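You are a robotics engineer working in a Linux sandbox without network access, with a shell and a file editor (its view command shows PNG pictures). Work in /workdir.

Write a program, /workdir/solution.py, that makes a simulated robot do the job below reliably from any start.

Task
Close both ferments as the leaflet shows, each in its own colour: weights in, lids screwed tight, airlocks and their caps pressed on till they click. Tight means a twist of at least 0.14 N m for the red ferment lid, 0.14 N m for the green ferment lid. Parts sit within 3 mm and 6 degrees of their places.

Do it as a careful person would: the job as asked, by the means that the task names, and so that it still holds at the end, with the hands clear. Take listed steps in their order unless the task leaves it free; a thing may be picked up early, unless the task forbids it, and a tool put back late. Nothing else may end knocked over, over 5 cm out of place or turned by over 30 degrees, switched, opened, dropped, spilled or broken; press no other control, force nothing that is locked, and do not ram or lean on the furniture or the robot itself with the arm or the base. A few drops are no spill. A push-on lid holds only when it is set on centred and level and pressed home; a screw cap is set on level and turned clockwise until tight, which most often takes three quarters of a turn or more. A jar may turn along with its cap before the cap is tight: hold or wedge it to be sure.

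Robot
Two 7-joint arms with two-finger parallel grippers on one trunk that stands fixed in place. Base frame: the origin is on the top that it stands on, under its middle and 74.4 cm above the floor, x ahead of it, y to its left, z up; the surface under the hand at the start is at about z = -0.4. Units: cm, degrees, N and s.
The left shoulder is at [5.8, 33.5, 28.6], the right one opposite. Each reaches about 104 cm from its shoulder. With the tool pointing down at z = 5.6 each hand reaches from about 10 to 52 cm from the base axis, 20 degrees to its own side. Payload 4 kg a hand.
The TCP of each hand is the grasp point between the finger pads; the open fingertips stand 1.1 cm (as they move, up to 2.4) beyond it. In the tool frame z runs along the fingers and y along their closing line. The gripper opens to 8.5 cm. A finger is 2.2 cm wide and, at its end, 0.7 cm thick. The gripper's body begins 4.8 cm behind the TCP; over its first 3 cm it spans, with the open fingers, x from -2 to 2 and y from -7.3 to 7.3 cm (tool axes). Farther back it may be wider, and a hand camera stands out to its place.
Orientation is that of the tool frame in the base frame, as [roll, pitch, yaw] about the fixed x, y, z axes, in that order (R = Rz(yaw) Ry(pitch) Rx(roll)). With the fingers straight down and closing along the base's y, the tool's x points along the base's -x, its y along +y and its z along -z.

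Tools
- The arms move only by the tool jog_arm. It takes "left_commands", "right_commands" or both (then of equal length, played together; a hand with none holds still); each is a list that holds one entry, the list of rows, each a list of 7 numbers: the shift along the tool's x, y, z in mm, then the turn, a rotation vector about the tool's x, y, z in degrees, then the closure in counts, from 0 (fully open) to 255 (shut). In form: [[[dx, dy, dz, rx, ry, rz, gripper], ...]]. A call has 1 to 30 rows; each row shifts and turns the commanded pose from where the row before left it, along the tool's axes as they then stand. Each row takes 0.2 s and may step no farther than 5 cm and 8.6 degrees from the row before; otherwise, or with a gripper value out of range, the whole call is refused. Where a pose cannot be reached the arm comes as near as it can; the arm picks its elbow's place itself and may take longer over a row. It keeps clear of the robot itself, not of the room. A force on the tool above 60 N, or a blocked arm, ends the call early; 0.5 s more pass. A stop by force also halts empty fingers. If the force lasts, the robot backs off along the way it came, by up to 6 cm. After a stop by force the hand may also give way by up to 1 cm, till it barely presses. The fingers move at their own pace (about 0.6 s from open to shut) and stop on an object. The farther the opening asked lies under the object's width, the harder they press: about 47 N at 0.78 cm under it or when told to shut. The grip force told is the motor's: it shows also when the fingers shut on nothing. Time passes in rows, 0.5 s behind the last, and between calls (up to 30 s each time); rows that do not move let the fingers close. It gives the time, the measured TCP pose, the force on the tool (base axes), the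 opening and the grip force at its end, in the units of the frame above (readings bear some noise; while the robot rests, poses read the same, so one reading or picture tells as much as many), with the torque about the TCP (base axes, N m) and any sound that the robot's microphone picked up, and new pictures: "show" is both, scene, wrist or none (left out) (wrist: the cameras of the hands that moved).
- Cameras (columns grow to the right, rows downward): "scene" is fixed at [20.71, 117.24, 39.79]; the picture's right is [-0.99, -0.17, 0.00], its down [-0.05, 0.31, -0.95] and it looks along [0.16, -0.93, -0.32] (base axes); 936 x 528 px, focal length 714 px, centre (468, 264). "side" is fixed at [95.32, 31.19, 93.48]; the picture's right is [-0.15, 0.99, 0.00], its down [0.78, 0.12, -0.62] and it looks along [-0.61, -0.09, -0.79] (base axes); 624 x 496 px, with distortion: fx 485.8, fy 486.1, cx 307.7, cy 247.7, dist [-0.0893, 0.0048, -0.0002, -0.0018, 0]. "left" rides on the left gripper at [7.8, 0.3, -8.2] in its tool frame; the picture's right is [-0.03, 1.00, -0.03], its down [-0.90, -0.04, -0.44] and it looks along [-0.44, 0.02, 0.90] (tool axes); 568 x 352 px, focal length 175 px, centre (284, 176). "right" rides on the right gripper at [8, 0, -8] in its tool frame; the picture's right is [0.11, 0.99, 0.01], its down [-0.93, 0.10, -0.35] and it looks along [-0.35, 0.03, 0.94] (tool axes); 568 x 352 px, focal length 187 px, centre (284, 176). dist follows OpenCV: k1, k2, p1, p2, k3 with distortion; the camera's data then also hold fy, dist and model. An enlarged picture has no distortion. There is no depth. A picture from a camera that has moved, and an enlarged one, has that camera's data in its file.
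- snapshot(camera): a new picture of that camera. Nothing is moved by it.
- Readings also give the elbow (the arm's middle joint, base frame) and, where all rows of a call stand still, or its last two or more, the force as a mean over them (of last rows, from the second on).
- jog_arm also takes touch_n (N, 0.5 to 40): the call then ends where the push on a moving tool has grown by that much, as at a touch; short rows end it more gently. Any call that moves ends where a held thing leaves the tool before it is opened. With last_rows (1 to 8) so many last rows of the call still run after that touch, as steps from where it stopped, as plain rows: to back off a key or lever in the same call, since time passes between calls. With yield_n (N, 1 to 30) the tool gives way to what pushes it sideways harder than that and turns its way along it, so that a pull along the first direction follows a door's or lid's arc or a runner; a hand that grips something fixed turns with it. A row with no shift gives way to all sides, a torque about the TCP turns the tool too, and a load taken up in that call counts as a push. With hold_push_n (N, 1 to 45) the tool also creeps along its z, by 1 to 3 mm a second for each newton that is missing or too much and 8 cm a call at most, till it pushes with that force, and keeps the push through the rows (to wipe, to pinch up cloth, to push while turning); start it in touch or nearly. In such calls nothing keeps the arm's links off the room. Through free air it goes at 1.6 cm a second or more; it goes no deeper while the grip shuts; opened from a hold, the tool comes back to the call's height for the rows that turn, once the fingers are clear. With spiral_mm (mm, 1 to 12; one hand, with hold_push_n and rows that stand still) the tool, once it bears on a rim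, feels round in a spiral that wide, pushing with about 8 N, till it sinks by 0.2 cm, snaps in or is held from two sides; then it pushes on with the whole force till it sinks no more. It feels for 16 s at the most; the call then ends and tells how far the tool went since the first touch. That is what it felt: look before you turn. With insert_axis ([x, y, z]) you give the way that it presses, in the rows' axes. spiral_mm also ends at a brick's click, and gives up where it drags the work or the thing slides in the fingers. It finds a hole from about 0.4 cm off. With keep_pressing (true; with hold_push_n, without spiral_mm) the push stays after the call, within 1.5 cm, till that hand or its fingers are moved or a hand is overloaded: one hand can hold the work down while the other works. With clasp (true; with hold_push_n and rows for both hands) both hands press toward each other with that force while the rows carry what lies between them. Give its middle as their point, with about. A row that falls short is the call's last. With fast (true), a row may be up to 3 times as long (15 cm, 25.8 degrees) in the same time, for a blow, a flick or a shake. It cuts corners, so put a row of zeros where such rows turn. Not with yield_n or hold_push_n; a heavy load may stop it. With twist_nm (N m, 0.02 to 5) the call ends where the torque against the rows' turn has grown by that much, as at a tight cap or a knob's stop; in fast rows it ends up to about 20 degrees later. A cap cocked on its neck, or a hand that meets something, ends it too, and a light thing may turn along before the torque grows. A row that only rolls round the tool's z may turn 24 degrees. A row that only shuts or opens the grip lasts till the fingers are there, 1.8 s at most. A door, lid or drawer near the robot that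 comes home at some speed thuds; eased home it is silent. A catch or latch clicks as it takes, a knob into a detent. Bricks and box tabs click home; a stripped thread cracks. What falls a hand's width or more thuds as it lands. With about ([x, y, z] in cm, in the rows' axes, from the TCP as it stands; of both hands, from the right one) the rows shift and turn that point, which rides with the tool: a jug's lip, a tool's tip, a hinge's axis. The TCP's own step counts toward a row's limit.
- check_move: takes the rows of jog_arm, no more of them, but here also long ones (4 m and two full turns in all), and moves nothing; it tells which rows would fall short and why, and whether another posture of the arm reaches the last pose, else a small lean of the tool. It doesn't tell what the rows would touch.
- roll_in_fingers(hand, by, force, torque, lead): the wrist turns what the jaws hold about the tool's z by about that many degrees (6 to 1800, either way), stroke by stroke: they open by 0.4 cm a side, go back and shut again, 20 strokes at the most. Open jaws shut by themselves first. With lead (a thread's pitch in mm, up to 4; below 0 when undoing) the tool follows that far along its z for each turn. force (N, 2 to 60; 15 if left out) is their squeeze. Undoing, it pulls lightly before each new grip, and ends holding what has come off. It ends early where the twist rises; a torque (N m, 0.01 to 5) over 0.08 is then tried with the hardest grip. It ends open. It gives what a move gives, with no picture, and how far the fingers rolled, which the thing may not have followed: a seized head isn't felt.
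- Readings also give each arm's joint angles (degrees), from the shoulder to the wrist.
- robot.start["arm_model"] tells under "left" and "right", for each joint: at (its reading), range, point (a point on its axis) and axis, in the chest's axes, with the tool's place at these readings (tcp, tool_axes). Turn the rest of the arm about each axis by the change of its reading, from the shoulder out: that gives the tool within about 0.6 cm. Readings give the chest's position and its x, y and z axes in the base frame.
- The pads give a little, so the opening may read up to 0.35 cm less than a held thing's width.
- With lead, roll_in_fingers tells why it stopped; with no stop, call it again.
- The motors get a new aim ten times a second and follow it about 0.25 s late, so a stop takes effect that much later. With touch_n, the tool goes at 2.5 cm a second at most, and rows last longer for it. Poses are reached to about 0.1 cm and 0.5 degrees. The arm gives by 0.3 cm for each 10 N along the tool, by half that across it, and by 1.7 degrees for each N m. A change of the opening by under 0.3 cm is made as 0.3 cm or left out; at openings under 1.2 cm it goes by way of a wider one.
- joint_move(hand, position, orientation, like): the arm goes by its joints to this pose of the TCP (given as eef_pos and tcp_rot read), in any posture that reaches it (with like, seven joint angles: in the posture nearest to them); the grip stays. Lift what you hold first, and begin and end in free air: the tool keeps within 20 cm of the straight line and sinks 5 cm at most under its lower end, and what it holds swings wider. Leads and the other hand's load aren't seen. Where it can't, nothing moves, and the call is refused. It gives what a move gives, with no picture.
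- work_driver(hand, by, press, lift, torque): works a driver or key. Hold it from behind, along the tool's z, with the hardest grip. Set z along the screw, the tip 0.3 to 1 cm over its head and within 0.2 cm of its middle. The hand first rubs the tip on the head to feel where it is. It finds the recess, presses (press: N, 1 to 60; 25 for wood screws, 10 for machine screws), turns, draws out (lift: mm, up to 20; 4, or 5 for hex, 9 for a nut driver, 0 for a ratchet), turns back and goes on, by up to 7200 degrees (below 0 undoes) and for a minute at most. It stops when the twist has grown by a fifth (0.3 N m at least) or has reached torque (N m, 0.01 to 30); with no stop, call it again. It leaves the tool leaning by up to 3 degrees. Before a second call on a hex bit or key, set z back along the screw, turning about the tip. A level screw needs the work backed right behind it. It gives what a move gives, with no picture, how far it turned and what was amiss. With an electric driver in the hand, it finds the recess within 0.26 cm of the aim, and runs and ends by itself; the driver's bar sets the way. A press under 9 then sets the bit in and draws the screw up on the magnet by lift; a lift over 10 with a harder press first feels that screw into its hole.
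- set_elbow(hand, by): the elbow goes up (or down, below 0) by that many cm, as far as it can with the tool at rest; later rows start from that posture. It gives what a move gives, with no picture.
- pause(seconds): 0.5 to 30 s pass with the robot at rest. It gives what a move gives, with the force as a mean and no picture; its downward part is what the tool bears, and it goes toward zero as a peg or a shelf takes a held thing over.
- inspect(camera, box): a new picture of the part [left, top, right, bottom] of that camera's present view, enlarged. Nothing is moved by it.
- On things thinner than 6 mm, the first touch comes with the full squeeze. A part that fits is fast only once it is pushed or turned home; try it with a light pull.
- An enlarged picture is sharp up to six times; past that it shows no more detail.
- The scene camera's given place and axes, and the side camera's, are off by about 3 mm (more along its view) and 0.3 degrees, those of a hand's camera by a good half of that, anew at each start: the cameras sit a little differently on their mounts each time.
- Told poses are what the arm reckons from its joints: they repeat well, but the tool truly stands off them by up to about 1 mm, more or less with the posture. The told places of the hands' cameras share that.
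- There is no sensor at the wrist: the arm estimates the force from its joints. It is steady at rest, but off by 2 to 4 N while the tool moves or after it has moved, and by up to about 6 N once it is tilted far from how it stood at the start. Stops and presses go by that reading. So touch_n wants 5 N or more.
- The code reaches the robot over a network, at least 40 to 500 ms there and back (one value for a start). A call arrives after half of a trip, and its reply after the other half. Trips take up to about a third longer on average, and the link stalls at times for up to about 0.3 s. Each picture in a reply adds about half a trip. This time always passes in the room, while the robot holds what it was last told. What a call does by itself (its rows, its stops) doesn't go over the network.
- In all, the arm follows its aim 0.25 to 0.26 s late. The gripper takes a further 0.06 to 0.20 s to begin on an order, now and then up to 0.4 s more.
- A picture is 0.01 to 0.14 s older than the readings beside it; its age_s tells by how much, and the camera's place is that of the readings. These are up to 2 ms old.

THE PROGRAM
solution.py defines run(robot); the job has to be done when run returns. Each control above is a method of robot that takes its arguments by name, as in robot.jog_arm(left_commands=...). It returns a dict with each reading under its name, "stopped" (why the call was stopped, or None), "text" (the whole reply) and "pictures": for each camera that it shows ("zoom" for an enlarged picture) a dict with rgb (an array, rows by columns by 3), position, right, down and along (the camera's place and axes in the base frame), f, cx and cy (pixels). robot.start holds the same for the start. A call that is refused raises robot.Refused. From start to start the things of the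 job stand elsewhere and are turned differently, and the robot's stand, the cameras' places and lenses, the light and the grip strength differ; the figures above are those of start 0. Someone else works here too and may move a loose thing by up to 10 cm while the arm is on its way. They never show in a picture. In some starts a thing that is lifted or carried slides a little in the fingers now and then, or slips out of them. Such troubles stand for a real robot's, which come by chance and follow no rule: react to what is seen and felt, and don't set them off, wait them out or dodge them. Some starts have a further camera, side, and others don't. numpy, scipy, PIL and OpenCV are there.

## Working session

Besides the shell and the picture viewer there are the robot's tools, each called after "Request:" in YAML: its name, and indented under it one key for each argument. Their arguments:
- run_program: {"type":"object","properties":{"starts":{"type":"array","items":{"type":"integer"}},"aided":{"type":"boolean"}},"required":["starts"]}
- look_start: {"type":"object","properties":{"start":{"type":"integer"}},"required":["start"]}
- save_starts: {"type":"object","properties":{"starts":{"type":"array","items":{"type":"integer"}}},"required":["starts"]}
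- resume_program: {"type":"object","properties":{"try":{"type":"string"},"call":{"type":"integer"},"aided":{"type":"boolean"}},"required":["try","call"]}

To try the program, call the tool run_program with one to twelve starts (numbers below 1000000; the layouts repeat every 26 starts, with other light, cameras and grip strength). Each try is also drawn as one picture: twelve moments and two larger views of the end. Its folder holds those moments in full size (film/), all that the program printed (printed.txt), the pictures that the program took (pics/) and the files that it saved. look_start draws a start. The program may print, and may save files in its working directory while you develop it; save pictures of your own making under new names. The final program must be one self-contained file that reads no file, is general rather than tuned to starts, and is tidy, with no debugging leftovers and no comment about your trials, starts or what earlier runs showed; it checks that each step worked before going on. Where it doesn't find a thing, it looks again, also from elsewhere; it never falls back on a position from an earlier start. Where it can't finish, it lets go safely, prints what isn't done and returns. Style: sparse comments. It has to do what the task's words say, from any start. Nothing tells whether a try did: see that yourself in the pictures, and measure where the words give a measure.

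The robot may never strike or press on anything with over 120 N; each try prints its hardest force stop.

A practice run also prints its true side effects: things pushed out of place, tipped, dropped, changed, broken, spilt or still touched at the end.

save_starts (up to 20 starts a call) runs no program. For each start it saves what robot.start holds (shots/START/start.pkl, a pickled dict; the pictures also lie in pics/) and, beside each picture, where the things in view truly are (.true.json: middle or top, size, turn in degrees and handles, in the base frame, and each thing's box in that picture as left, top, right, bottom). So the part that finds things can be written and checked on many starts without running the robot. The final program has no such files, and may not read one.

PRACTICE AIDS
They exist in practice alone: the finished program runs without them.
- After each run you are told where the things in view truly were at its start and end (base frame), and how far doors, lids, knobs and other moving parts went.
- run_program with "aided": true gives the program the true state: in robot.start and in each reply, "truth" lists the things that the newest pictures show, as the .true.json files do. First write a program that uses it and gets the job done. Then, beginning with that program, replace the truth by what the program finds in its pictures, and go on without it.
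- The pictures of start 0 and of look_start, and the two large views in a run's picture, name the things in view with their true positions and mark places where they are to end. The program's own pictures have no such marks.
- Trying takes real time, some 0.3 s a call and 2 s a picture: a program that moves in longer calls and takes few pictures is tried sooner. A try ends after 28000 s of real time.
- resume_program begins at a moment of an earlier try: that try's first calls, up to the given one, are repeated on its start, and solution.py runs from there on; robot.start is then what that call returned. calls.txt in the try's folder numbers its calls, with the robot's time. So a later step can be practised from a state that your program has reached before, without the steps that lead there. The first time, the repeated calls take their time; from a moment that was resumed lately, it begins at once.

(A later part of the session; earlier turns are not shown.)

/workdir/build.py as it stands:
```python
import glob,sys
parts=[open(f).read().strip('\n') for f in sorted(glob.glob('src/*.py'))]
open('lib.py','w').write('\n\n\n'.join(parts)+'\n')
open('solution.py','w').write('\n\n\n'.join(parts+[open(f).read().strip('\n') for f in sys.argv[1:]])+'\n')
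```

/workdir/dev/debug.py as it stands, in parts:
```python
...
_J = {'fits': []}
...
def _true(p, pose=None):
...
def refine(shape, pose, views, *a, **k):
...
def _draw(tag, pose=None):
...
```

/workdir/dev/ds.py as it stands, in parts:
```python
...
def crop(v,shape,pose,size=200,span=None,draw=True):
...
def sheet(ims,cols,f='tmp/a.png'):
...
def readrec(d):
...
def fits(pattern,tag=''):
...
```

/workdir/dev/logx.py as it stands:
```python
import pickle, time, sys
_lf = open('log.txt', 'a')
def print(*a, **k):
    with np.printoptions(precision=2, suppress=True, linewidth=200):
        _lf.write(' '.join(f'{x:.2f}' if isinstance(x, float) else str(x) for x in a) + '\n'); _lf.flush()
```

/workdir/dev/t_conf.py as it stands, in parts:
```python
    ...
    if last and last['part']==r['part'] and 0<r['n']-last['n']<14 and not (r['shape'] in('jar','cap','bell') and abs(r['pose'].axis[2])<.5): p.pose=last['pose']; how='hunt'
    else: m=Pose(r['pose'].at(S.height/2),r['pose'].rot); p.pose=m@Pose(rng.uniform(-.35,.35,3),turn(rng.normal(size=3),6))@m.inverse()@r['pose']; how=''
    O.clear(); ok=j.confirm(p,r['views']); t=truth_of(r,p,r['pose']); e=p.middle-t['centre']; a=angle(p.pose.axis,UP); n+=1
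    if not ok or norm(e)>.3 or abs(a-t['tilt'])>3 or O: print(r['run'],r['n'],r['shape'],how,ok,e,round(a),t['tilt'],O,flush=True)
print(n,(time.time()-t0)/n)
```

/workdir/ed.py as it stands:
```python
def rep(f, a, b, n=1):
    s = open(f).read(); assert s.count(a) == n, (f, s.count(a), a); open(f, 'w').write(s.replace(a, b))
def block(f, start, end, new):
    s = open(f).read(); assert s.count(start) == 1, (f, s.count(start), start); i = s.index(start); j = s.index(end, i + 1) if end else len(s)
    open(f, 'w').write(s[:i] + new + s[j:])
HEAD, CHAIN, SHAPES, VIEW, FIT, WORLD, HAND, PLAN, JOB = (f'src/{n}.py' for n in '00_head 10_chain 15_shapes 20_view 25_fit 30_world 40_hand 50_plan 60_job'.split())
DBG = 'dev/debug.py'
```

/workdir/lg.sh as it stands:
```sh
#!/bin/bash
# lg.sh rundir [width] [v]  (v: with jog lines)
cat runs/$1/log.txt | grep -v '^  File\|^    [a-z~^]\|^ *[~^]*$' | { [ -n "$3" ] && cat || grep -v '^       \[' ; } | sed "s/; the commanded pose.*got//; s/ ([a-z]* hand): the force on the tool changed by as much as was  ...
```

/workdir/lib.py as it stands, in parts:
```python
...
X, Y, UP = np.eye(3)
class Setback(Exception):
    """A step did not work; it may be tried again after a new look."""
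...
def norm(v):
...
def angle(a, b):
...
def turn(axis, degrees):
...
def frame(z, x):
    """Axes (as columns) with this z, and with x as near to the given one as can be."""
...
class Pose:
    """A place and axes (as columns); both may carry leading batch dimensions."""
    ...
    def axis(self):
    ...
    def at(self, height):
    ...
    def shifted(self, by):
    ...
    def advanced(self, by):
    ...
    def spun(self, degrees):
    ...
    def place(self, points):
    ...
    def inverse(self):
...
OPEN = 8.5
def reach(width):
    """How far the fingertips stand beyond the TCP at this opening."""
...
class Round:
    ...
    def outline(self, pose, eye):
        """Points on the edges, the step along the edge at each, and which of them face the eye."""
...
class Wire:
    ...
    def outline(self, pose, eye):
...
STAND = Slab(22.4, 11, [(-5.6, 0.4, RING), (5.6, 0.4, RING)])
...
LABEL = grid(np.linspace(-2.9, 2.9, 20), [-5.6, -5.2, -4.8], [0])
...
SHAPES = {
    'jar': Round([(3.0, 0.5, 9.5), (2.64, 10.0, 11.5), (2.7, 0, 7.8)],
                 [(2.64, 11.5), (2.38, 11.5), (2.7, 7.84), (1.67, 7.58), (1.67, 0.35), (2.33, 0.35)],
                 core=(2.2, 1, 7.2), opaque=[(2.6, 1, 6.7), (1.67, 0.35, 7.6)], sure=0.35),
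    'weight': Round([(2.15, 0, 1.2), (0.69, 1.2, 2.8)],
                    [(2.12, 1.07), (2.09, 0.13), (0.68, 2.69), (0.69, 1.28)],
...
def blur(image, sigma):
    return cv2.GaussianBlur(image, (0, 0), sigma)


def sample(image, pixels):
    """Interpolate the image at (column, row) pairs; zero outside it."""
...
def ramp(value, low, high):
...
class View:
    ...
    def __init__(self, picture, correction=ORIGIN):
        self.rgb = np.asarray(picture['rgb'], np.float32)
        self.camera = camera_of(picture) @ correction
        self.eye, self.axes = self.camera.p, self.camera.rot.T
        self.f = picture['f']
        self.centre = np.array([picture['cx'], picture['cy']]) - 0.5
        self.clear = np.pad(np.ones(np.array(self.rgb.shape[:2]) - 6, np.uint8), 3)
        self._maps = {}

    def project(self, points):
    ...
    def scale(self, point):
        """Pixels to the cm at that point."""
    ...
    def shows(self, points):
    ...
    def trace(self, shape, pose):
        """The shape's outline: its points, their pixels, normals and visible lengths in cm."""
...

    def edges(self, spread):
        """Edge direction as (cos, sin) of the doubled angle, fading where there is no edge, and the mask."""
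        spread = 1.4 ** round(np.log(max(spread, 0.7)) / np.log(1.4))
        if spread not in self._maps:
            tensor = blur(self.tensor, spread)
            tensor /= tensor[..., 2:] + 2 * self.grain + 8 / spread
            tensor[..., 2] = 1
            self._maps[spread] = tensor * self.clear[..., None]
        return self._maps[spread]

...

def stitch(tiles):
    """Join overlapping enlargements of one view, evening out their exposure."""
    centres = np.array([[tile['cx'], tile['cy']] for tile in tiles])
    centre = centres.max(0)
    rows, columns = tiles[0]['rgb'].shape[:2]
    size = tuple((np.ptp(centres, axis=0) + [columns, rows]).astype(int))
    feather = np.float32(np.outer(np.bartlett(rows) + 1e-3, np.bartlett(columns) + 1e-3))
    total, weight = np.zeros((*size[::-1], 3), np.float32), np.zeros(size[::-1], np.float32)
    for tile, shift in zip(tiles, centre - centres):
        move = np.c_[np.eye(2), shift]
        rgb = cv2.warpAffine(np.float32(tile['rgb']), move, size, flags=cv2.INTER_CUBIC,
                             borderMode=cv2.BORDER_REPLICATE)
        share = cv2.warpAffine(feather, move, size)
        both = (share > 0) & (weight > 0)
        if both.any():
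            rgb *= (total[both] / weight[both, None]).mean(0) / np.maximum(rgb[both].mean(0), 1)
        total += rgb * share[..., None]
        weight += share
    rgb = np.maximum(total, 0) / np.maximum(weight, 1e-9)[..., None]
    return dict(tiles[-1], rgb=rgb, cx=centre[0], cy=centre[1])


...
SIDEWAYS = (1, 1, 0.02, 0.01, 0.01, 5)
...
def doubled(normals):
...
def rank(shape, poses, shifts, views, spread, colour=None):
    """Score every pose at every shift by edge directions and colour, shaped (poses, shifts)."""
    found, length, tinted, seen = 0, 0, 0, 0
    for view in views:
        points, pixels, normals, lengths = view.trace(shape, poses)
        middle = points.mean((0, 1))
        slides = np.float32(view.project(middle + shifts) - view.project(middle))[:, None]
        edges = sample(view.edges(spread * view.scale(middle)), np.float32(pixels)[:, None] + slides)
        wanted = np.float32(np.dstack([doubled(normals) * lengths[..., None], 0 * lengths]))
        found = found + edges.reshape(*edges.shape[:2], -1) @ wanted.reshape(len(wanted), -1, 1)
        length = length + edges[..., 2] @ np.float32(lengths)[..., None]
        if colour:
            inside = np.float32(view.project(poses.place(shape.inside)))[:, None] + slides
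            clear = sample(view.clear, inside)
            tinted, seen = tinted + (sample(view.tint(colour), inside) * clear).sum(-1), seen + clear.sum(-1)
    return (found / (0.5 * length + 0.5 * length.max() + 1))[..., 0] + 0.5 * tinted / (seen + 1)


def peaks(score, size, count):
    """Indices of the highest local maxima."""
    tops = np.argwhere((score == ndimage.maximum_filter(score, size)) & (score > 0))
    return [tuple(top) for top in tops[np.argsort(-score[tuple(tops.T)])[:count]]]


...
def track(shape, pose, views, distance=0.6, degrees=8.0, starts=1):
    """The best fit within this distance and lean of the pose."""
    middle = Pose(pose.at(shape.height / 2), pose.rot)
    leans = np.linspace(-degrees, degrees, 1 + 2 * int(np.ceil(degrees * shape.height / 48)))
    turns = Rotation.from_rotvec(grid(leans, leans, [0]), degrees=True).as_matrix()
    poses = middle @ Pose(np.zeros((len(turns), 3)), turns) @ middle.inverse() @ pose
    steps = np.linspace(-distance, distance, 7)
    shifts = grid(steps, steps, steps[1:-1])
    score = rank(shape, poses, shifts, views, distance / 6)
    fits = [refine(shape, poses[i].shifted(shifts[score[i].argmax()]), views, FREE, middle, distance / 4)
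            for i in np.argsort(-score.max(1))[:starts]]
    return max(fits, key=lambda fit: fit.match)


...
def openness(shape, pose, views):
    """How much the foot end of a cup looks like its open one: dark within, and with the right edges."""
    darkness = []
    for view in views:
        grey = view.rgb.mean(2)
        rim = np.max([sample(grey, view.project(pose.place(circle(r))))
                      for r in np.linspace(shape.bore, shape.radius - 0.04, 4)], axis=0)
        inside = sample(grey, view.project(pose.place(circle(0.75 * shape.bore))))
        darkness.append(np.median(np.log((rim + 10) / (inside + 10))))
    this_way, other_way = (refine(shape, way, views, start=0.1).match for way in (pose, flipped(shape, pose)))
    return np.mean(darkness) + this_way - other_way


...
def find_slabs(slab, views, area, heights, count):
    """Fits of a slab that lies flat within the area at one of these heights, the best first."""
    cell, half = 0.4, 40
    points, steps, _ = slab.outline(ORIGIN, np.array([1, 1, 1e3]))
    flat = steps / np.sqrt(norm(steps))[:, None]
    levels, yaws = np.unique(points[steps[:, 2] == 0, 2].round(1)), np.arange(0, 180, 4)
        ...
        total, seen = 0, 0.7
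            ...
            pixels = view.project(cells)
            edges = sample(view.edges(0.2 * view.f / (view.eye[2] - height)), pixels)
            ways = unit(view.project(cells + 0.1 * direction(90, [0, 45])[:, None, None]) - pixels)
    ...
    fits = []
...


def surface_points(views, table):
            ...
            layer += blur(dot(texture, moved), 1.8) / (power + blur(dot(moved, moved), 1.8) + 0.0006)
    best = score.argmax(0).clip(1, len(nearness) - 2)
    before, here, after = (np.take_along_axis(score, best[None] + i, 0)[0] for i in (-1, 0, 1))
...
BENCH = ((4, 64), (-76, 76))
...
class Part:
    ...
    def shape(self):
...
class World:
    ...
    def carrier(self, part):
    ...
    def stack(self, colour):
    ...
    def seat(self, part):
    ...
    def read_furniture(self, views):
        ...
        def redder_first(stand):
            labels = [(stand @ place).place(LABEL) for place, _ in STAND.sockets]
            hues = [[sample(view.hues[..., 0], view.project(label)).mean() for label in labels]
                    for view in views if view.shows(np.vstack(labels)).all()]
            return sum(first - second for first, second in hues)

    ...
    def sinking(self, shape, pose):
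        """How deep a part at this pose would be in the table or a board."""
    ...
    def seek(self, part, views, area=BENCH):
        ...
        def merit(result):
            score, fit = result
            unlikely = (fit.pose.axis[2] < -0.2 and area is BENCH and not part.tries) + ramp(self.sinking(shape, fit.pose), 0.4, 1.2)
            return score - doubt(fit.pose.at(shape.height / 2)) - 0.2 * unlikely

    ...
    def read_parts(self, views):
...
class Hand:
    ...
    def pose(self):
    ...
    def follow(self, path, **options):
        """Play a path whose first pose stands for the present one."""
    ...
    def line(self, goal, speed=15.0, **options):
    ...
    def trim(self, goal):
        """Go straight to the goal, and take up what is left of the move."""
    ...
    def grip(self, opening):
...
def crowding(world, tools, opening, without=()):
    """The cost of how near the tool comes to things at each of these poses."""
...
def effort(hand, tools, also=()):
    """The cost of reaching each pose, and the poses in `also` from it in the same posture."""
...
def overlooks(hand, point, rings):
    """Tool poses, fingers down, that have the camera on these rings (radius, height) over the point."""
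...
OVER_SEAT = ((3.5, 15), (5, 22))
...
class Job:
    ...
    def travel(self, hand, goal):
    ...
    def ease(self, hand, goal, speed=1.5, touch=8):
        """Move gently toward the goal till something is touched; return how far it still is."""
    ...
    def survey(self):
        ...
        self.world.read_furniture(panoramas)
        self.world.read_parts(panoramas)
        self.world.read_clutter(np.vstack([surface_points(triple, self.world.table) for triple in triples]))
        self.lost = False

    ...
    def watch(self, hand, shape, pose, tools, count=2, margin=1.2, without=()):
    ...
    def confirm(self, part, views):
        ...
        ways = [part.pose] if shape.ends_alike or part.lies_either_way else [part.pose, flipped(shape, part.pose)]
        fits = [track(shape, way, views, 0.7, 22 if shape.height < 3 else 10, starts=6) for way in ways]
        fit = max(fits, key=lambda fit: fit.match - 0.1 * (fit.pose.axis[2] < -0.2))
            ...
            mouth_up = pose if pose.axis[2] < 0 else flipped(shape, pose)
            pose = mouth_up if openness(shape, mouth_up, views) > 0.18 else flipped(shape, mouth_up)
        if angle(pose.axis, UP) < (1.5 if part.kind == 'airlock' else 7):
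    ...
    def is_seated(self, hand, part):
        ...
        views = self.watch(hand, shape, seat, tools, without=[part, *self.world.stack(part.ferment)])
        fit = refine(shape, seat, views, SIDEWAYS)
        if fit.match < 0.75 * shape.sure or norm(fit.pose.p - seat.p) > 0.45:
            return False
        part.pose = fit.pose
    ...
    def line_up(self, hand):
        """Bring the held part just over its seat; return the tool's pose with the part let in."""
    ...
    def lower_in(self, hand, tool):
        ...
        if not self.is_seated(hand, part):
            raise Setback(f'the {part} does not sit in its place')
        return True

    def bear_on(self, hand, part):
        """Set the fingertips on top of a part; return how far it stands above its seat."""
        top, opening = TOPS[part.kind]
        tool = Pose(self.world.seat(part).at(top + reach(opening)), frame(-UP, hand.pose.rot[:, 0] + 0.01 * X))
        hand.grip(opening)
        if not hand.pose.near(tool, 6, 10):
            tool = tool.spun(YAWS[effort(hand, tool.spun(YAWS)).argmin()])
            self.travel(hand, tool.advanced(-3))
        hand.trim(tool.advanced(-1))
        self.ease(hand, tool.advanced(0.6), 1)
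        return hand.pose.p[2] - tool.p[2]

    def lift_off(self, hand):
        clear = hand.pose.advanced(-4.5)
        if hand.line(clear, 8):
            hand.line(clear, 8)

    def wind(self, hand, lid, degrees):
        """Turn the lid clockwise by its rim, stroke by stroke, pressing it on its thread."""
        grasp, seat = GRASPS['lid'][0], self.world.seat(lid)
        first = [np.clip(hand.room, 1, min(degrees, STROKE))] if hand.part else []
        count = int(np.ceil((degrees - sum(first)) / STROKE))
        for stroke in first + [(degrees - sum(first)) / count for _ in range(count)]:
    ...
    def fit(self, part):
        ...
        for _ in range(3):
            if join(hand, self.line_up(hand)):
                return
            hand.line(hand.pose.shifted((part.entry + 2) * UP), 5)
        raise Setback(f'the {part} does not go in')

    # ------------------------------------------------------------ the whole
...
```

View /workdir/tmp/m1.png

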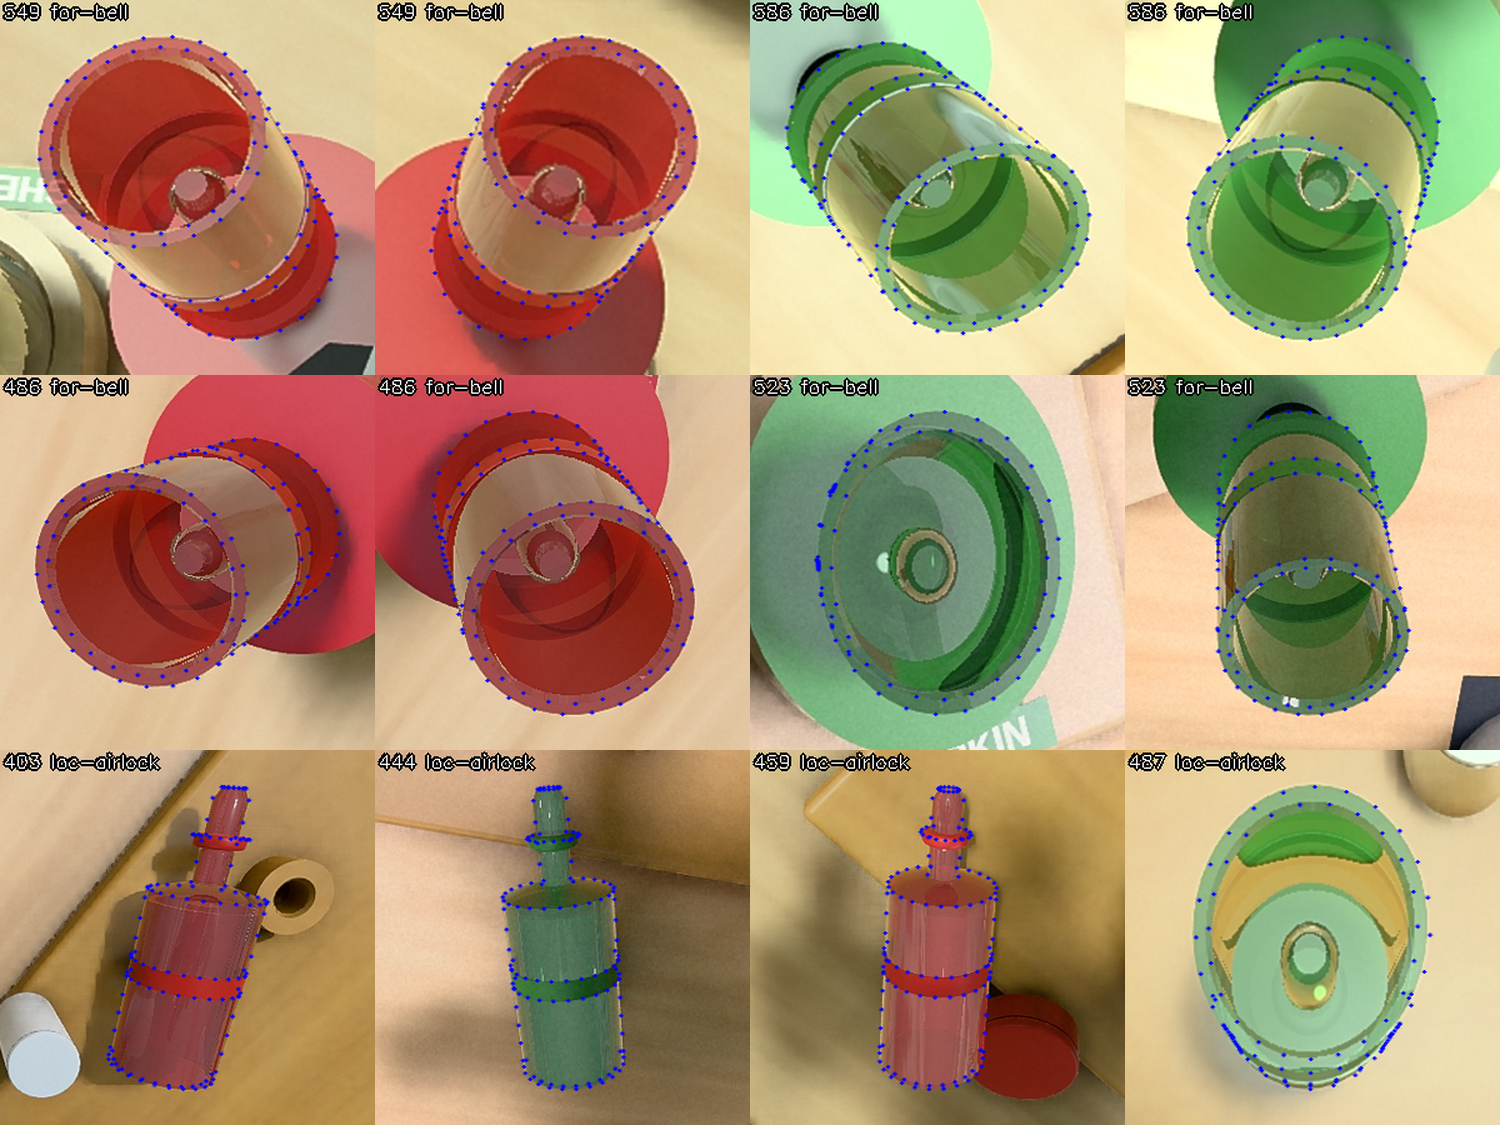

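```bash
cd /workdir && cat > tmp/e.py <<'E'
from ed import *
rep(FIT,"return np.mean(darkness) + this_way - other_way","return np.mean(darkness) + 3 * (this_way - other_way)")
rep(JOB,"views) > 0.18 else","views) > 0 else")
block(WORLD,"            unlikely =","            return score - doubt",'''            overturned = fit.pose.axis[2] < -0.2 and area is BENCH and not part.tries
            unlikely = overturned + ramp(self.sinking(shape, fit.pose), 0.4, 1.2)
''')
E
./e; cat > dev/e7.py <<'E'
RESUME='/workdir/runs/020_start8/state_565.pkl'
def _exp(j):
    w=j.world; bell=w.parts['red','bell']; air=w.carrier(bell); h=j.hands[0]; _J['part']=bell
    def measure():
        h.grip(OPEN); seat=w.seat(bell)
        vs=j.watch(h,bell.shape,seat,overlooks(h,seat.at(3.8),OVER_SEAT),without=w.stack('red'))
        a=refine(air.shape,air.pose,vs,SIDEWAYS,start=.12); air.pose=a.pose; b=refine(bell.shape,seat,vs,SIDEWAYS); _draw('m'); bell.pose=b.pose
        d=b.pose.p-w.seat(bell).p; t,u=_true(bell),_true(air); print('OFFSET',d,a.match,b.match,np.subtract(t['centre'],u['centre']),t['yaw'],u['yaw'],u['centre']); return d
    def nudge(move,twist,press):
        tip=Pose(np.array([0,2.2,reach(3.5)])); top=Pose(w.seat(bell).at(3.8),frame(-UP,np.cross(move,UP))).spun([0,180])
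        tools=top@tip.inverse(); top=top[(effort(h,tools)+crowding(w,tools,3.5,w.stack('red'))).argmin()]
        start=top.shifted(-move/2).spun(-twist/2)@tip.inverse(); h.opening=3.5
        j.travel(h,start.advanced(-5)); h.trim(start.advanced(-2)); left=j.ease(h,start.advanced(.4),.8,press); print('left',left)
        top=top.shifted((h.pose.p[2]-start.p[2])*UP); s=np.linspace(-.5,.5,13)
        h.follow(top.shifted(s[:,None]*move).spun(s*twist)@tip.inverse(),hold_push_n=press)
        h.line(h.pose.advanced(-.5),.5); h.line(h.pose.advanced(-4),4)
    d=measure()
    nudge(-d,60,5); d=measure()
    nudge(-d if norm(d)>.15 else .3*X,0,5); d=measure()
    nudge(-d if norm(d)>.15 else .3*Y,90,8); d=measure()
Job.run=_exp
E
python3 build.py dev/logx.py dev/rec.py dev/debug.py dev/e7.py
```

```text
unused: [] long: [] lines 1824
```

Request:
resume_program:
  try: "020_start8"
  call: 565
  aided: true

```text
start 8: the program ran to its end; ended at 1009 s after 49 calls; force stops 0; side effects: none; picture: runs/021_start8/film.png
truly, at the start (base frame, cm): ferment stand middle [22.6, 0.7, 0.8], turned -55.0 degrees; chilli jar middle [17.6, 39.2, 6.1], turned -94.0 degrees; pickle weight middle [21.0, 19.8, 1.4], turned -2.0 degrees; airlock bell middle [20.2, 48.4, 0.2], turned 176.0 degrees; gherkin jar middle [35.7, -43.6, 6.1], turned -90.0 degrees; pickle weight middle [26.5, -44.9, 1.8], turned -84.0 degrees; airlock bell middle [38.5, -37.7, 2.3], turned -82.0 degrees; red ferment lid middle [17.0, 28.6, 1.4], turned 119.0 degrees; red airlock middle [31.9, 26.7, 1.9], turned 130.0 degrees; red airlock cap middle [32.9, 32.8, 0.6], turned 14.0 degrees; green ferment lid middle [25.6, -35.9, 1.4], turned -84.0 degrees; green airlock middle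 [34.8, -35.0, 4.6], turned -84.0 degrees; green airlock cap middle [21.5, -25.9, 1.0], turned 67.0 degrees; ferment leaflet middle [50.7, 31.1, 12.4], turned -81.0 degrees; butter muslin middle [50.9, -3.1, 2.3], its own corners [[37.7, -2.7, 2.9], [48.0, -11.2, -0.4], [53.5, -14.3, 1.2], [50.6, -2.5, 5.7]], 29% lying open; enamel tray middle [49.5, -6.6, 0.4], turned -81.0 degrees
truly, at the end (base frame, cm): ferment stand middle [22.7, 0.7, 0.8], turned -55.0 degrees; chilli jar middle [19.8, 5.5, 6.4], turned -177.0 degrees; pickle weight middle [19.8, 5.5, 9.9], turned -103.0 degrees; airlock bell middle [20.0, 5.5, 16.8], turned -158.0 degrees; gherkin jar middle [26.0, -3.6, 6.4], turned -58.0 degrees; pickle weight middle [26.0, -3.5, 9.9], turned -69.0 degrees; airlock bell middle [38.5, -37.7, 2.3], turned -82.0 degrees; red ferment lid middle [19.8, 5.5, 11.9], turned 100.0 degrees; red airlock middle [19.8, 5.5, 15.9], turned 20.0 degrees; red airlock cap middle [32.9, 32.8, 0.6], turned 14.0 degrees; green ferment lid middle [26.0, -3.6, 11.9], turned -151.0 degrees; green airlock middle [26.0, -3.6, 15.9], turned -33.0 degrees; green airlock cap middle [21.5, -25.9, 1.0], turned 67.0 degrees; address label middle [32.1, -88.1, 6.7], turned -84.0 degrees; fruit leather box middle [19.0, -83.4, 0.9], turned -80.0 degrees; little jam jar middle [8.7, -85.5, 2.6], turned -76.0 degrees
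```

```bash
cd /workdir; ./lg.sh 021_start8 200 v
```

```text
 [566 930s] l 1 [21.77 6.9 32.45] F [-1.6 -0.6 1. ] Mz -0.08 w 8.53 0.10 j7 76 
OFFSET [-0.17 -0.27 0.01] 0.85 0.68 [-0.1 -0.2 0.9] -27.00 22.00 [19.8, 5.5, 15.9]
 [576 947s] l 15 t5 [19.78 7.58 20.99] F [-0.9 1. 2.4] Mz 0.19 w 3.49 0.00 j7 -62 ["stopped in row 15 TOUCH"]
 [577 948s] l 3 t5 [19.76 7.55 20.97] F [-0.9 0.4 2.7] Mz 0.10 w 3.49 0.30 j7 -62 ["stopped in row 3 TOUCH"]
left 0.37
 [578 952s] l 12 {'hold_push_n': 5} [21.82 6.75 20.93] F [-0.3 -0.5 3.4] Mz 0.03 w 3.49 0.60 j7 0 
 [581 957s] l 1 [21.81 6.83 25.3 ] F [-0.7 -0.1 1.2] Mz -0.10 w 8.53 0.00 j7 1 
OFFSET [-0.14 0.04 0.01] 0.83 0.67 [-0.1 0.1 0.9] -76.00 21.00 [19.8, 5.5, 15.9]
 [591 974s] l 15 t5 [21.88 4.93 20.95] F [-0.5 0.3 1.6] Mz 0.14 w 3.56 0.20 j7 47 ["stopped in row 14 TOUCH"]
 [592 975s] l 3 t5 [21.89 4.9 20.95] F [-0.4 0.7 2.1] Mz 0.04 w 3.56 0.40 j7 47 ["stopped in row 3 TOUCH"]
left 0.36
 [593 978s] l 12 {'hold_push_n': 5} [21.95 4.83 20.94] F [-1.2 1.3 5.7] Mz -0.17 w 3.56 0.90 j7 48 
 [596 983s] l 1 [21.95 4.92 25.3 ] F [ 0. 0.4 -0.1] Mz -0.23 w 8.53 0.00 j7 47 
OFFSET [-0.15 0.04 0.01] 0.86 0.62 [-0.1 0.1 0.9] -76.00 21.00 [19.8, 5.5, 15.9]
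 [605 995s] l 16 t8 [21.57 6.59 20.97] F [-0.3 0.7 1.9] Mz 0.01 w 3.49 0.20 j7 0 ["stopped in row 16 TOUCH"]
 [606 997s] l 3 t8 [21.61 6.6 20.92] F [-0.4 -0.5 9.2] Mz 0.08 w 3.53 1.50 j7 0 
left 0.34
 [607 1000s] l 12 {'hold_push_n': 8} [21. 3.65 20.88] F [0.2 0.3 7.5] Mz 0.08 w 3.53 1.10 j7 82 
 [610 1005s] l 1 [20.95 3.68 25.12] F [-1. 0. 1.2] Mz -0.07 w 8.53 0.00 j7 83 
OFFSET [0.12 0.01 0.01] 0.85 0.64 [0.2 0. 0.9] -158.00 20.00 [19.8, 5.5, 15.9]
[614 1009s] END 120.55
```

```bash
cd /workdir && cat > tmp/e.py <<'E'
from ed import *
rep(JOB,'''        fit = refine(shape, seat, views, SIDEWAYS)
        if fit.match < 0.75 * shape.sure or norm(fit.pose.p - seat.p) > 0.45:
''','''        if part.kind == 'bell':
            airlock = self.world.carrier(part)
            airlock.pose = refine(airlock.shape, airlock.pose, views, SIDEWAYS, start=0.12).pose
        fit = refine(shape, self.world.seat(part), views, SIDEWAYS)
        if fit.match < 0.75 * shape.sure or norm(fit.pose.p - self.world.seat(part).p) > 0.5:
''')
rep(JOB,'''            raise Setback(f'the {part} does not sit in its place')
        return True
''','''            raise Setback(f'the {part} does not sit in its place')
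        return True

    def centre(self, hand, bell):
        """Bring a bell to the middle of its airlock with one fingertip, twisting so that it slides."""
        opening, world = 3.5, self.world
        from_tip = Pose(np.array([0, opening / 2 + 0.45, reach(opening)])).inverse()
        for _ in range(3):
            move = world.seat(bell).p - bell.pose.p
            if norm(move) < 0.18:
                return
            tips = Pose(bell.pose.at(bell.shape.height) + move / 2, frame(-UP, np.cross(move, UP))).spun([0, 180])
            costs = effort(hand, tips @ from_tip) + crowding(world, tips @ from_tip, opening, world.stack(bell.ferment))
            tool, hand.opening = tips[costs.argmin()] @ from_tip, opening
            self.travel(hand, tool.advanced(-5))
            hand.trim(tool.advanced(-2))
            if self.ease(hand, tool.advanced(0.4), 0.8, 5) < 0.8:
                shares = np.linspace(0, 1, 25)
                tips = (hand.pose @ from_tip.inverse()).shifted(np.outer(ramp(shares, 0, 0.7), move))
                hand.follow(tips.spun(16 * np.sin(4 * np.pi * shares)) @ from_tip, hold_push_n=6)
            hand.line(hand.pose.advanced(-0.5), 0.5)
            self.lift_off(hand)
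            if not self.is_seated(hand, bell):
                return
''')
rep(JOB,'''            if join(hand, self.line_up(hand)):
                return
''','''            if join(hand, self.line_up(hand)):
                if part.kind == 'bell':
                    self.centre(hand, part)
                return
''')
E
./e; cat > tmp/t.py <<'E'
from dev.ds import *
import glob
for d in sorted(glob.glob('runs/018*')+glob.glob('runs/020*')):
    R=readrec(d); L={}
    for i,(n,k,x) in enumerate(R):
        T={t['name']:t for t in x.get('truth',[])}
        if 'ferment stand' not in T: continue
        s=T['ferment stand']; P=Pose(np.array(s['centre']),turn(UP,s['yaw']))
        for jn in('chilli jar','gherkin jar'):
            if jn in T:
                q=P.inverse().place(np.array([T[jn]['centre']]))[0]; o=q[:2]-[np.sign(q[0])*5.6,.4]
                if norm(o)<.7 and abs(q[2]-5.6)<.15: L.setdefault(jn,[]).append(o)
    print(d,[(v[3],v[-1],round(float(np.max(norm(v))),2)) for v in L.values()])
E
./py tmp/t.py
```

```text
unused: [] long: [] lines 1851
runs/018_start1 [(array([ 0.12, -0.03]), array([ 0.12, -0.03]), 0.22), (array([ 0.06, -0.03]), array([-0.14, -0.13]), 0.34)]
runs/018_start16 [(array([-0.12, -0.08]), array([0.06, 0.05]), 0.23), (array([-0.04,  0.04]), array([-0.14, -0.13]), 0.24)]
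runs/018_start17 [(array([ 0.06, -0.04]), array([-0.08, -0.09]), 0.35), (array([ 0.04, -0.13]), array([-0.05, -0.08]), 0.23)]
runs/020_start2 [(array([ 0.08, -0.02]), array([-0.19, -0.12]), 0.24), (array([ 0.12, -0.1 ]), array([-0.15, -0.2 ]), 0.38)]
runs/020_start4 [(array([-0.13, -0.05]), array([-0.  , -0.21]), 0.35), (array([-0.07, -0.01]), array([-0.01, -0.09]), 0.27)]
runs/020_start5 [(array([ 0.  , -0.08]), array([-0.18, -0.2 ]), 0.35), (array([ 0.  , -0.02]), array([-0.18, -0.14]), 0.3)]
runs/020_start7 [(array([ 0.04, -0.01]), array([ 0.01, -0.23]), 0.23), (array([-0.03, -0.16]), array([ 0.19, -0.2 ]), 0.28)]
runs/020_start8 [(array([ 0.09, -0.08]), array([-0.08,  0.03]), 0.14), (array([-0.05, -0.14]), array([-0.18, -0.16]), 0.29)]
runs/020_start9 []
```

```bash
cd /workdir && cat > tmp/e.py <<'E'
from ed import *
block(VIEW,"    def edges(","def stitch(",'''    def edges(self, pixels, spread):
        """At these pixels, the edge direction as (cos, sin) of the doubled angle, fading where there is no edge,
        and the mask."""
        spread, flat, size = max(spread, 0.7), pixels.reshape(-1, 2), self.clear.shape[::-1]
        low = np.clip([axis.min() - 3 * spread for axis in flat.T], 0, np.subtract(size, 2)).astype(np.int16)
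        high = np.clip([axis.max() + 3 * spread for axis in flat.T], low + 2, size).astype(np.int16)
        window = np.s_[low[1]:high[1], low[0]:high[0]]
        tensor = blur(self.tensor[window], spread)
        tensor /= tensor[..., 2:] + 2 * self.grain + 8 / spread
        tensor[..., 2] = 1
        return sample(tensor * self.clear[window][..., None], pixels - low)

    def hues(self):
        """For each pixel, how much redder than wood it is, and how blue."""
        r, g, b = cv2.split(np.log(blur(self.rgb, 1.5) + 10))
        blue = b - (r + g) / 2
        return r - g + 0.35 * blue - 0.05, blue

    def tint(self, colour):
        """How much each pixel looks red, green or pale."""
        if colour not in self._tints:
            hue, blue = self.hues()
            if colour == 'red':
                likeness = ramp(hue, 0.1, 0.35)
            elif colour == 'green':
                likeness = ramp(-hue, 0.17, 0.35) * ramp(-blue, 0, 0.12)
            else:
                wood = np.median(blue[::4, ::4][hue[::4, ::4] > -0.1])
                likeness = ramp(blue, min(wood + 0.03, -0.2), -0.05) * ramp(np.abs(hue + 0.1), 0.3, 0.2)
            self._tints[colour] = np.float32(likeness)
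        return self._tints[colour]


''')
rep(VIEW,"self._maps = {}","self._tints = {}")
rep(VIEW,"np.asarray(picture['rgb'], np.float32)","np.asarray(picture['rgb'])")
rep(VIEW,"cv2.GaussianBlur(image,","cv2.GaussianBlur(np.asarray(image, np.float32),")
rep(VIEW,"return dict(tiles[-1], rgb=rgb,","return dict(tiles[-1], rgb=np.float16(rgb),")
rep(FIT,"grey = view.rgb.mean(2)","grey = view.rgb.mean(2, np.float32)")
block(FIT,"    found, length, tinted, seen = 0","def peaks(",'''    count = len(poses.p)
    found, length, tinted, seen = np.zeros((4, count, len(shifts)))
    batches = np.array_split(np.arange(count), 1 + count * (len(shifts) + 10) // 5000)
    for view in views:
        middle = shape.outline(poses[::1 + count // 50], view.eye)[0].mean((0, 1))
        slides = np.float32(view.project(middle + shifts) - view.project(middle))[:, None]
        for batch in batches:
            _, pixels, normals, lengths = view.trace(shape, poses[batch])
            edges = view.edges(np.float32(pixels)[:, None] + slides, spread * view.scale(middle))
            wanted = np.float32(np.dstack([doubled(normals) * lengths[..., None], 0 * lengths]))
            found[batch] += (edges.reshape(*edges.shape[:2], -1) @ wanted.reshape(len(batch), -1, 1))[..., 0]
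            length[batch] += (edges[..., 2] @ np.float32(lengths)[..., None])[..., 0]
            if colour:
                inside = np.float32(view.project(poses[batch].place(shape.inside)))[:, None] + slides
                clear = sample(view.clear, inside)
                tinted[batch] += (sample(view.tint(colour), inside) * clear).sum(-1)
                seen[batch] += clear.sum(-1)
    return found / (0.5 * length + 0.5 * length.max() + 1) + 0.5 * tinted / (seen + 1)


''')
rep(FIT,"sample(view.edges(0.2 * view.f / (view.eye[2] - height)), pixels)","view.edges(pixels, 0.2 * view.f / (view.eye[2] - height))")
rep(WORLD,'''            hues = [[sample(view.hues[..., 0], view.project(label)).mean() for label in labels]
                    for view in views if view.shows(np.vstack(labels)).all()]
''','''            hues = [sample(view.hues()[0], view.project(labels)).mean(1) for view in views if view.shows(labels).all()]
''')
rep(WORLD,"labels = [(stand @ place).place(LABEL) for place, _ in STAND.sockets]","labels = np.array([(stand @ place).place(LABEL) for place, _ in STAND.sockets])")
rep(FIT,"best = score.argmax(0).clip(","best = np.array([rows.argmax(0) for rows in score.swapaxes(0, 1)]).clip(")
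rep(JOB,'''        self.world.read_parts(panoramas)
''','''        self.world.read_parts(panoramas)
        del panoramas
''')
E
./e; sed -i 's/print(\[list(v._maps) for v in vs\])/del vs/' tmp/t.py; ./py tmp/t.py
```

```text
unused: [] long: [] lines 1856
start 79 80 0.0
load 190 168 1.0
(679, 1106, 3) (352, 568, 3)
furn 271 254 6.3
parts 369 278 46.4
surf 369 160 52.8
clutter 369 190 53.0
```

```bash
cd /workdir && (./py tmp/t5.py 0 1 2 3 4 5 6 7 8 9 10 > tmp/o1 & sleep 3; ./py tmp/t5.py 11 12 13 14 15 17 18 19 33 37 > tmp/o2; wait); cat tmp/o1 tmp/o2
```

```text
Still running in the background as job /tmp/bash_jobs.1000/632ecc6b85d0 (pid 7076).
```

```bash
cd /workdir && sleep 45; cat tmp/o1 tmp/o2
```

```text
0 5s 44s 2 True [-0.04  0.08  0.16] red ferment's cap e0.37 25/29; green ferment's cap e0.17 13/27;
1 6s 50s 2 True [-0.03 -0.07 -0.09] green ferment's weight e0.32 4/0; red ferment's cap e0.40 15/32;
2 5s 47s 2 True [-0.   -0.16 -0.09] green ferment's bell e0.29 9/0;
3 6s 45s 2 True [-0.02  0.05 -0.  ]
4 6s 44s 2 True [ 0.    0.12 -0.05]
5 6s 47s 2 True [0.05 0.   0.11] red ferment's cap e0.19 21/29;
6 6s 50s 2 True [ 0.02  0.17 -0.13]
7 6s 50s 2 True [-0.03  0.01  0.03]
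8 6s 51s 2 True [-0.06 -0.12  0.01] red ferment's cap e0.24 11/28;
9 5s 47s 2 True [-0.12 -0.13  0.01]
10 6s 51s 2 True [ 0.01 -0.08 -0.05]
11 5s 44s 2 True [-0.11 -0.01  0.07] green ferment's bell e0.26 9/0;
12 6s 48s 2 True [-0.14  0.15 -0.02] green ferment's jar e0.31 4/0;
13 6s 48s 2 True [0.09 0.08 0.12]
14 6s 51s 2 True [0.03 0.09 0.07] red ferment's cap e0.19 38/0;
15 6s 56s 2 True [ 0.11 -0.09  0.11]
17 5s 50s 2 True [-0.19 -0.06  0.13] red ferment's cap e0.22 17/31;
18 5s 54s 2 True [-0.02  0.02  0.08] red ferment's cap e0.51 3/29;
19 6s 47s 2 True [-0.19  0.26 -0.02]
33 6s 53s 2 True [-0.11 -0.1  -0.1 ]
37 6s 55s 2 True [ 0.01 -0.06  0.02]
```

```bash
cd /workdir && cat > tmp/e.py <<'E'
from ed import *
rep(FIT,"np.ceil(degrees * shape.height / 48)","np.ceil(degrees * max(shape.height, 4) / 48)")
rep(JOB,"22 if shape.height < 3","33 if shape.height < 3")
E
./e; sed -i 's/turn(rng.normal(size=3),6)/turn(rng.normal(size=3)*[1,1,0],rng.uniform(0,38) if S.height<3 else 6)/; s/or O: print/or O and abs(O[0])<.25: print/' dev/t_conf.py; (./py dev/t_conf.py '020*' > tmp/o1 & sleep 3; ./py dev/t_conf.py '01[89]*' > tmp/o2; wait); cat tmp/o1 tmp/o2;  python3 build.py dev/logx.py dev/rec.py dev/debug.py
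```

```text
unused: [] long: [] lines 1856
020_start2 592 cap  False [0.3  0.33 0.34] 31 0 []
020_start2 611 cap  False [ 0.02  0.17 -0.02] 160 0 []
020_start2 613 cap  False [ 0.31  0.29 -0.29] 176 0 []
020_start4 578 cap  False [ 0.18 -0.31 -0.21] 23 0 []
020_start5 182 weight hunt False [12.4   0.55  0.62] 1 0 []
020_start5 555 cap  False [-0.09 -0.37 -0.01] 49 29 []
85 0.44367862589219037
018_start16 517 cap  False [ 0.44  0.   -0.21] 36 0 []
018_start17 536 cap  True [-0.14  0.12 -0.03] 153 31 []
019_start19 416 weight  True [-0.1  -0.07 -0.07] 95 92 []
019_start19 921 cap hunt True [-0.03  0.17 -0.24] 172 180 [0.07]
019_start19 1033 lid hunt False [-0.07  0.15 -1.25] 14 180 []
019_start3 849 cap hunt True [ 12.48 -35.21  -5.99] 176 0 [0.5]
019_start3 852 cap hunt True [ 12.38 -35.16  -6.26] 178 0 [0.86]
019_start3 875 cap hunt True [ 12.39 -35.16  -6.32] 174 0 [0.62]
019_start3 879 cap hunt True [ 12.37 -35.15  -6.31] 180 0 [0.82]
019_start3 913 cap  False [-0.92 -1.34  1.05] 113 180 []
019_start3 932 cap hunt True [ 0.09 -0.06  0.33] 177 180 [0.21]
019_start3 964 cap  False [-0.62 -1.22  1.04] 112 180 []
019_start3 977 cap hunt True [ 0.05  0.11 -0.28] 164 180 [0.22]
019_start3 979 cap hunt True [0.07 0.08 0.08] 176 180 [0.29]
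019_start8 252 jar hunt False [  2.04 -13.25   1.53] 20 101 []
019_start8 551 weight  False [34.45 60.91 -8.88] 38 0 []
114 0.4543616939009282
```

```bash
cd /workdir && cat > tmp/t.py <<'E'
import sys; sys.path.insert(0,'dev')
from t_seek import *
rng=np.random.default_rng(0); S=SHAPES['cap']; ims=[]
for r in list(fits('020*','loc-cap'))+list(fits('018*','loc-cap')):
    if (r['run'][4:],r['n']) not in (('start2',592),('start4',578),('start5',555),('start16',517),('start17',536)): continue
    m=Pose(r['pose'].at(S.height/2),r['pose'].rot); out=[]
    for k in range(8):
        a=rng.uniform(0,38); P=m@Pose(rng.uniform(-.35,.35,3),turn(rng.normal(size=3)*[1,1,0],a))@m.inverse()@r['pose']
        f=track(S,P,r['views'],.7,33,6); out.append((round(a),round(angle(f.pose.axis,r['pose'].axis)),round(float(f.match),2)))
    print(r['run'],r['n'],r['match'],rank(S,r['pose'][None],np.zeros((1,3)),r['views'],.12),out)
    ims+=[crop(v,S,r['pose'],300) for v in r['views'][:2]]
sheet(ims,5)
E
./py tmp/t.py
```

```text
020_start2 592 0.783455548243933 [[0.82]] [(24, 1, 0.75), (28, 2, 0.76), (28, 40, 0.49), (5, 41, 0.49), (26, 40, 0.5), (12, 40, 0.49), (23, 41, 0.49), (32, 1, 0.76)]
020_start4 578 0.7831424549767322 [[0.81]] [(17, 1, 0.76), (22, 46, 0.37), (24, 1, 0.76), (17, 1, 0.77), (27, 1, 0.77), (33, 42, 0.36), (18, 1, 0.77), (35, 1, 0.77)]
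020_start5 555 0.7717044211260554 [[0.87]] [(29, 1, 0.78), (16, 1, 0.78), (5, 1, 0.78), (16, 1, 0.79), (32, 1, 0.77), (32, 1, 0.79), (36, 1, 0.79), (37, 1, 0.78)]
018_start16 517 0.862206967718842 [[0.84]] [(13, 43, 0.5), (36, 0, 0.86), (27, 0, 0.86), (20, 0, 0.86), (37, 0, 0.86), (23, 0, 0.86), (2, 0, 0.86), (29, 43, 0.49)]
018_start17 536 0.8290882469701407 [[0.76]] [(19, 3, 0.59), (30, 3, 0.59), (7, 3, 0.59), (35, 3, 0.59), (18, 3, 0.59), (12, 39, 0.35), (15, 3, 0.59), (37, 50, 0.35)]
```

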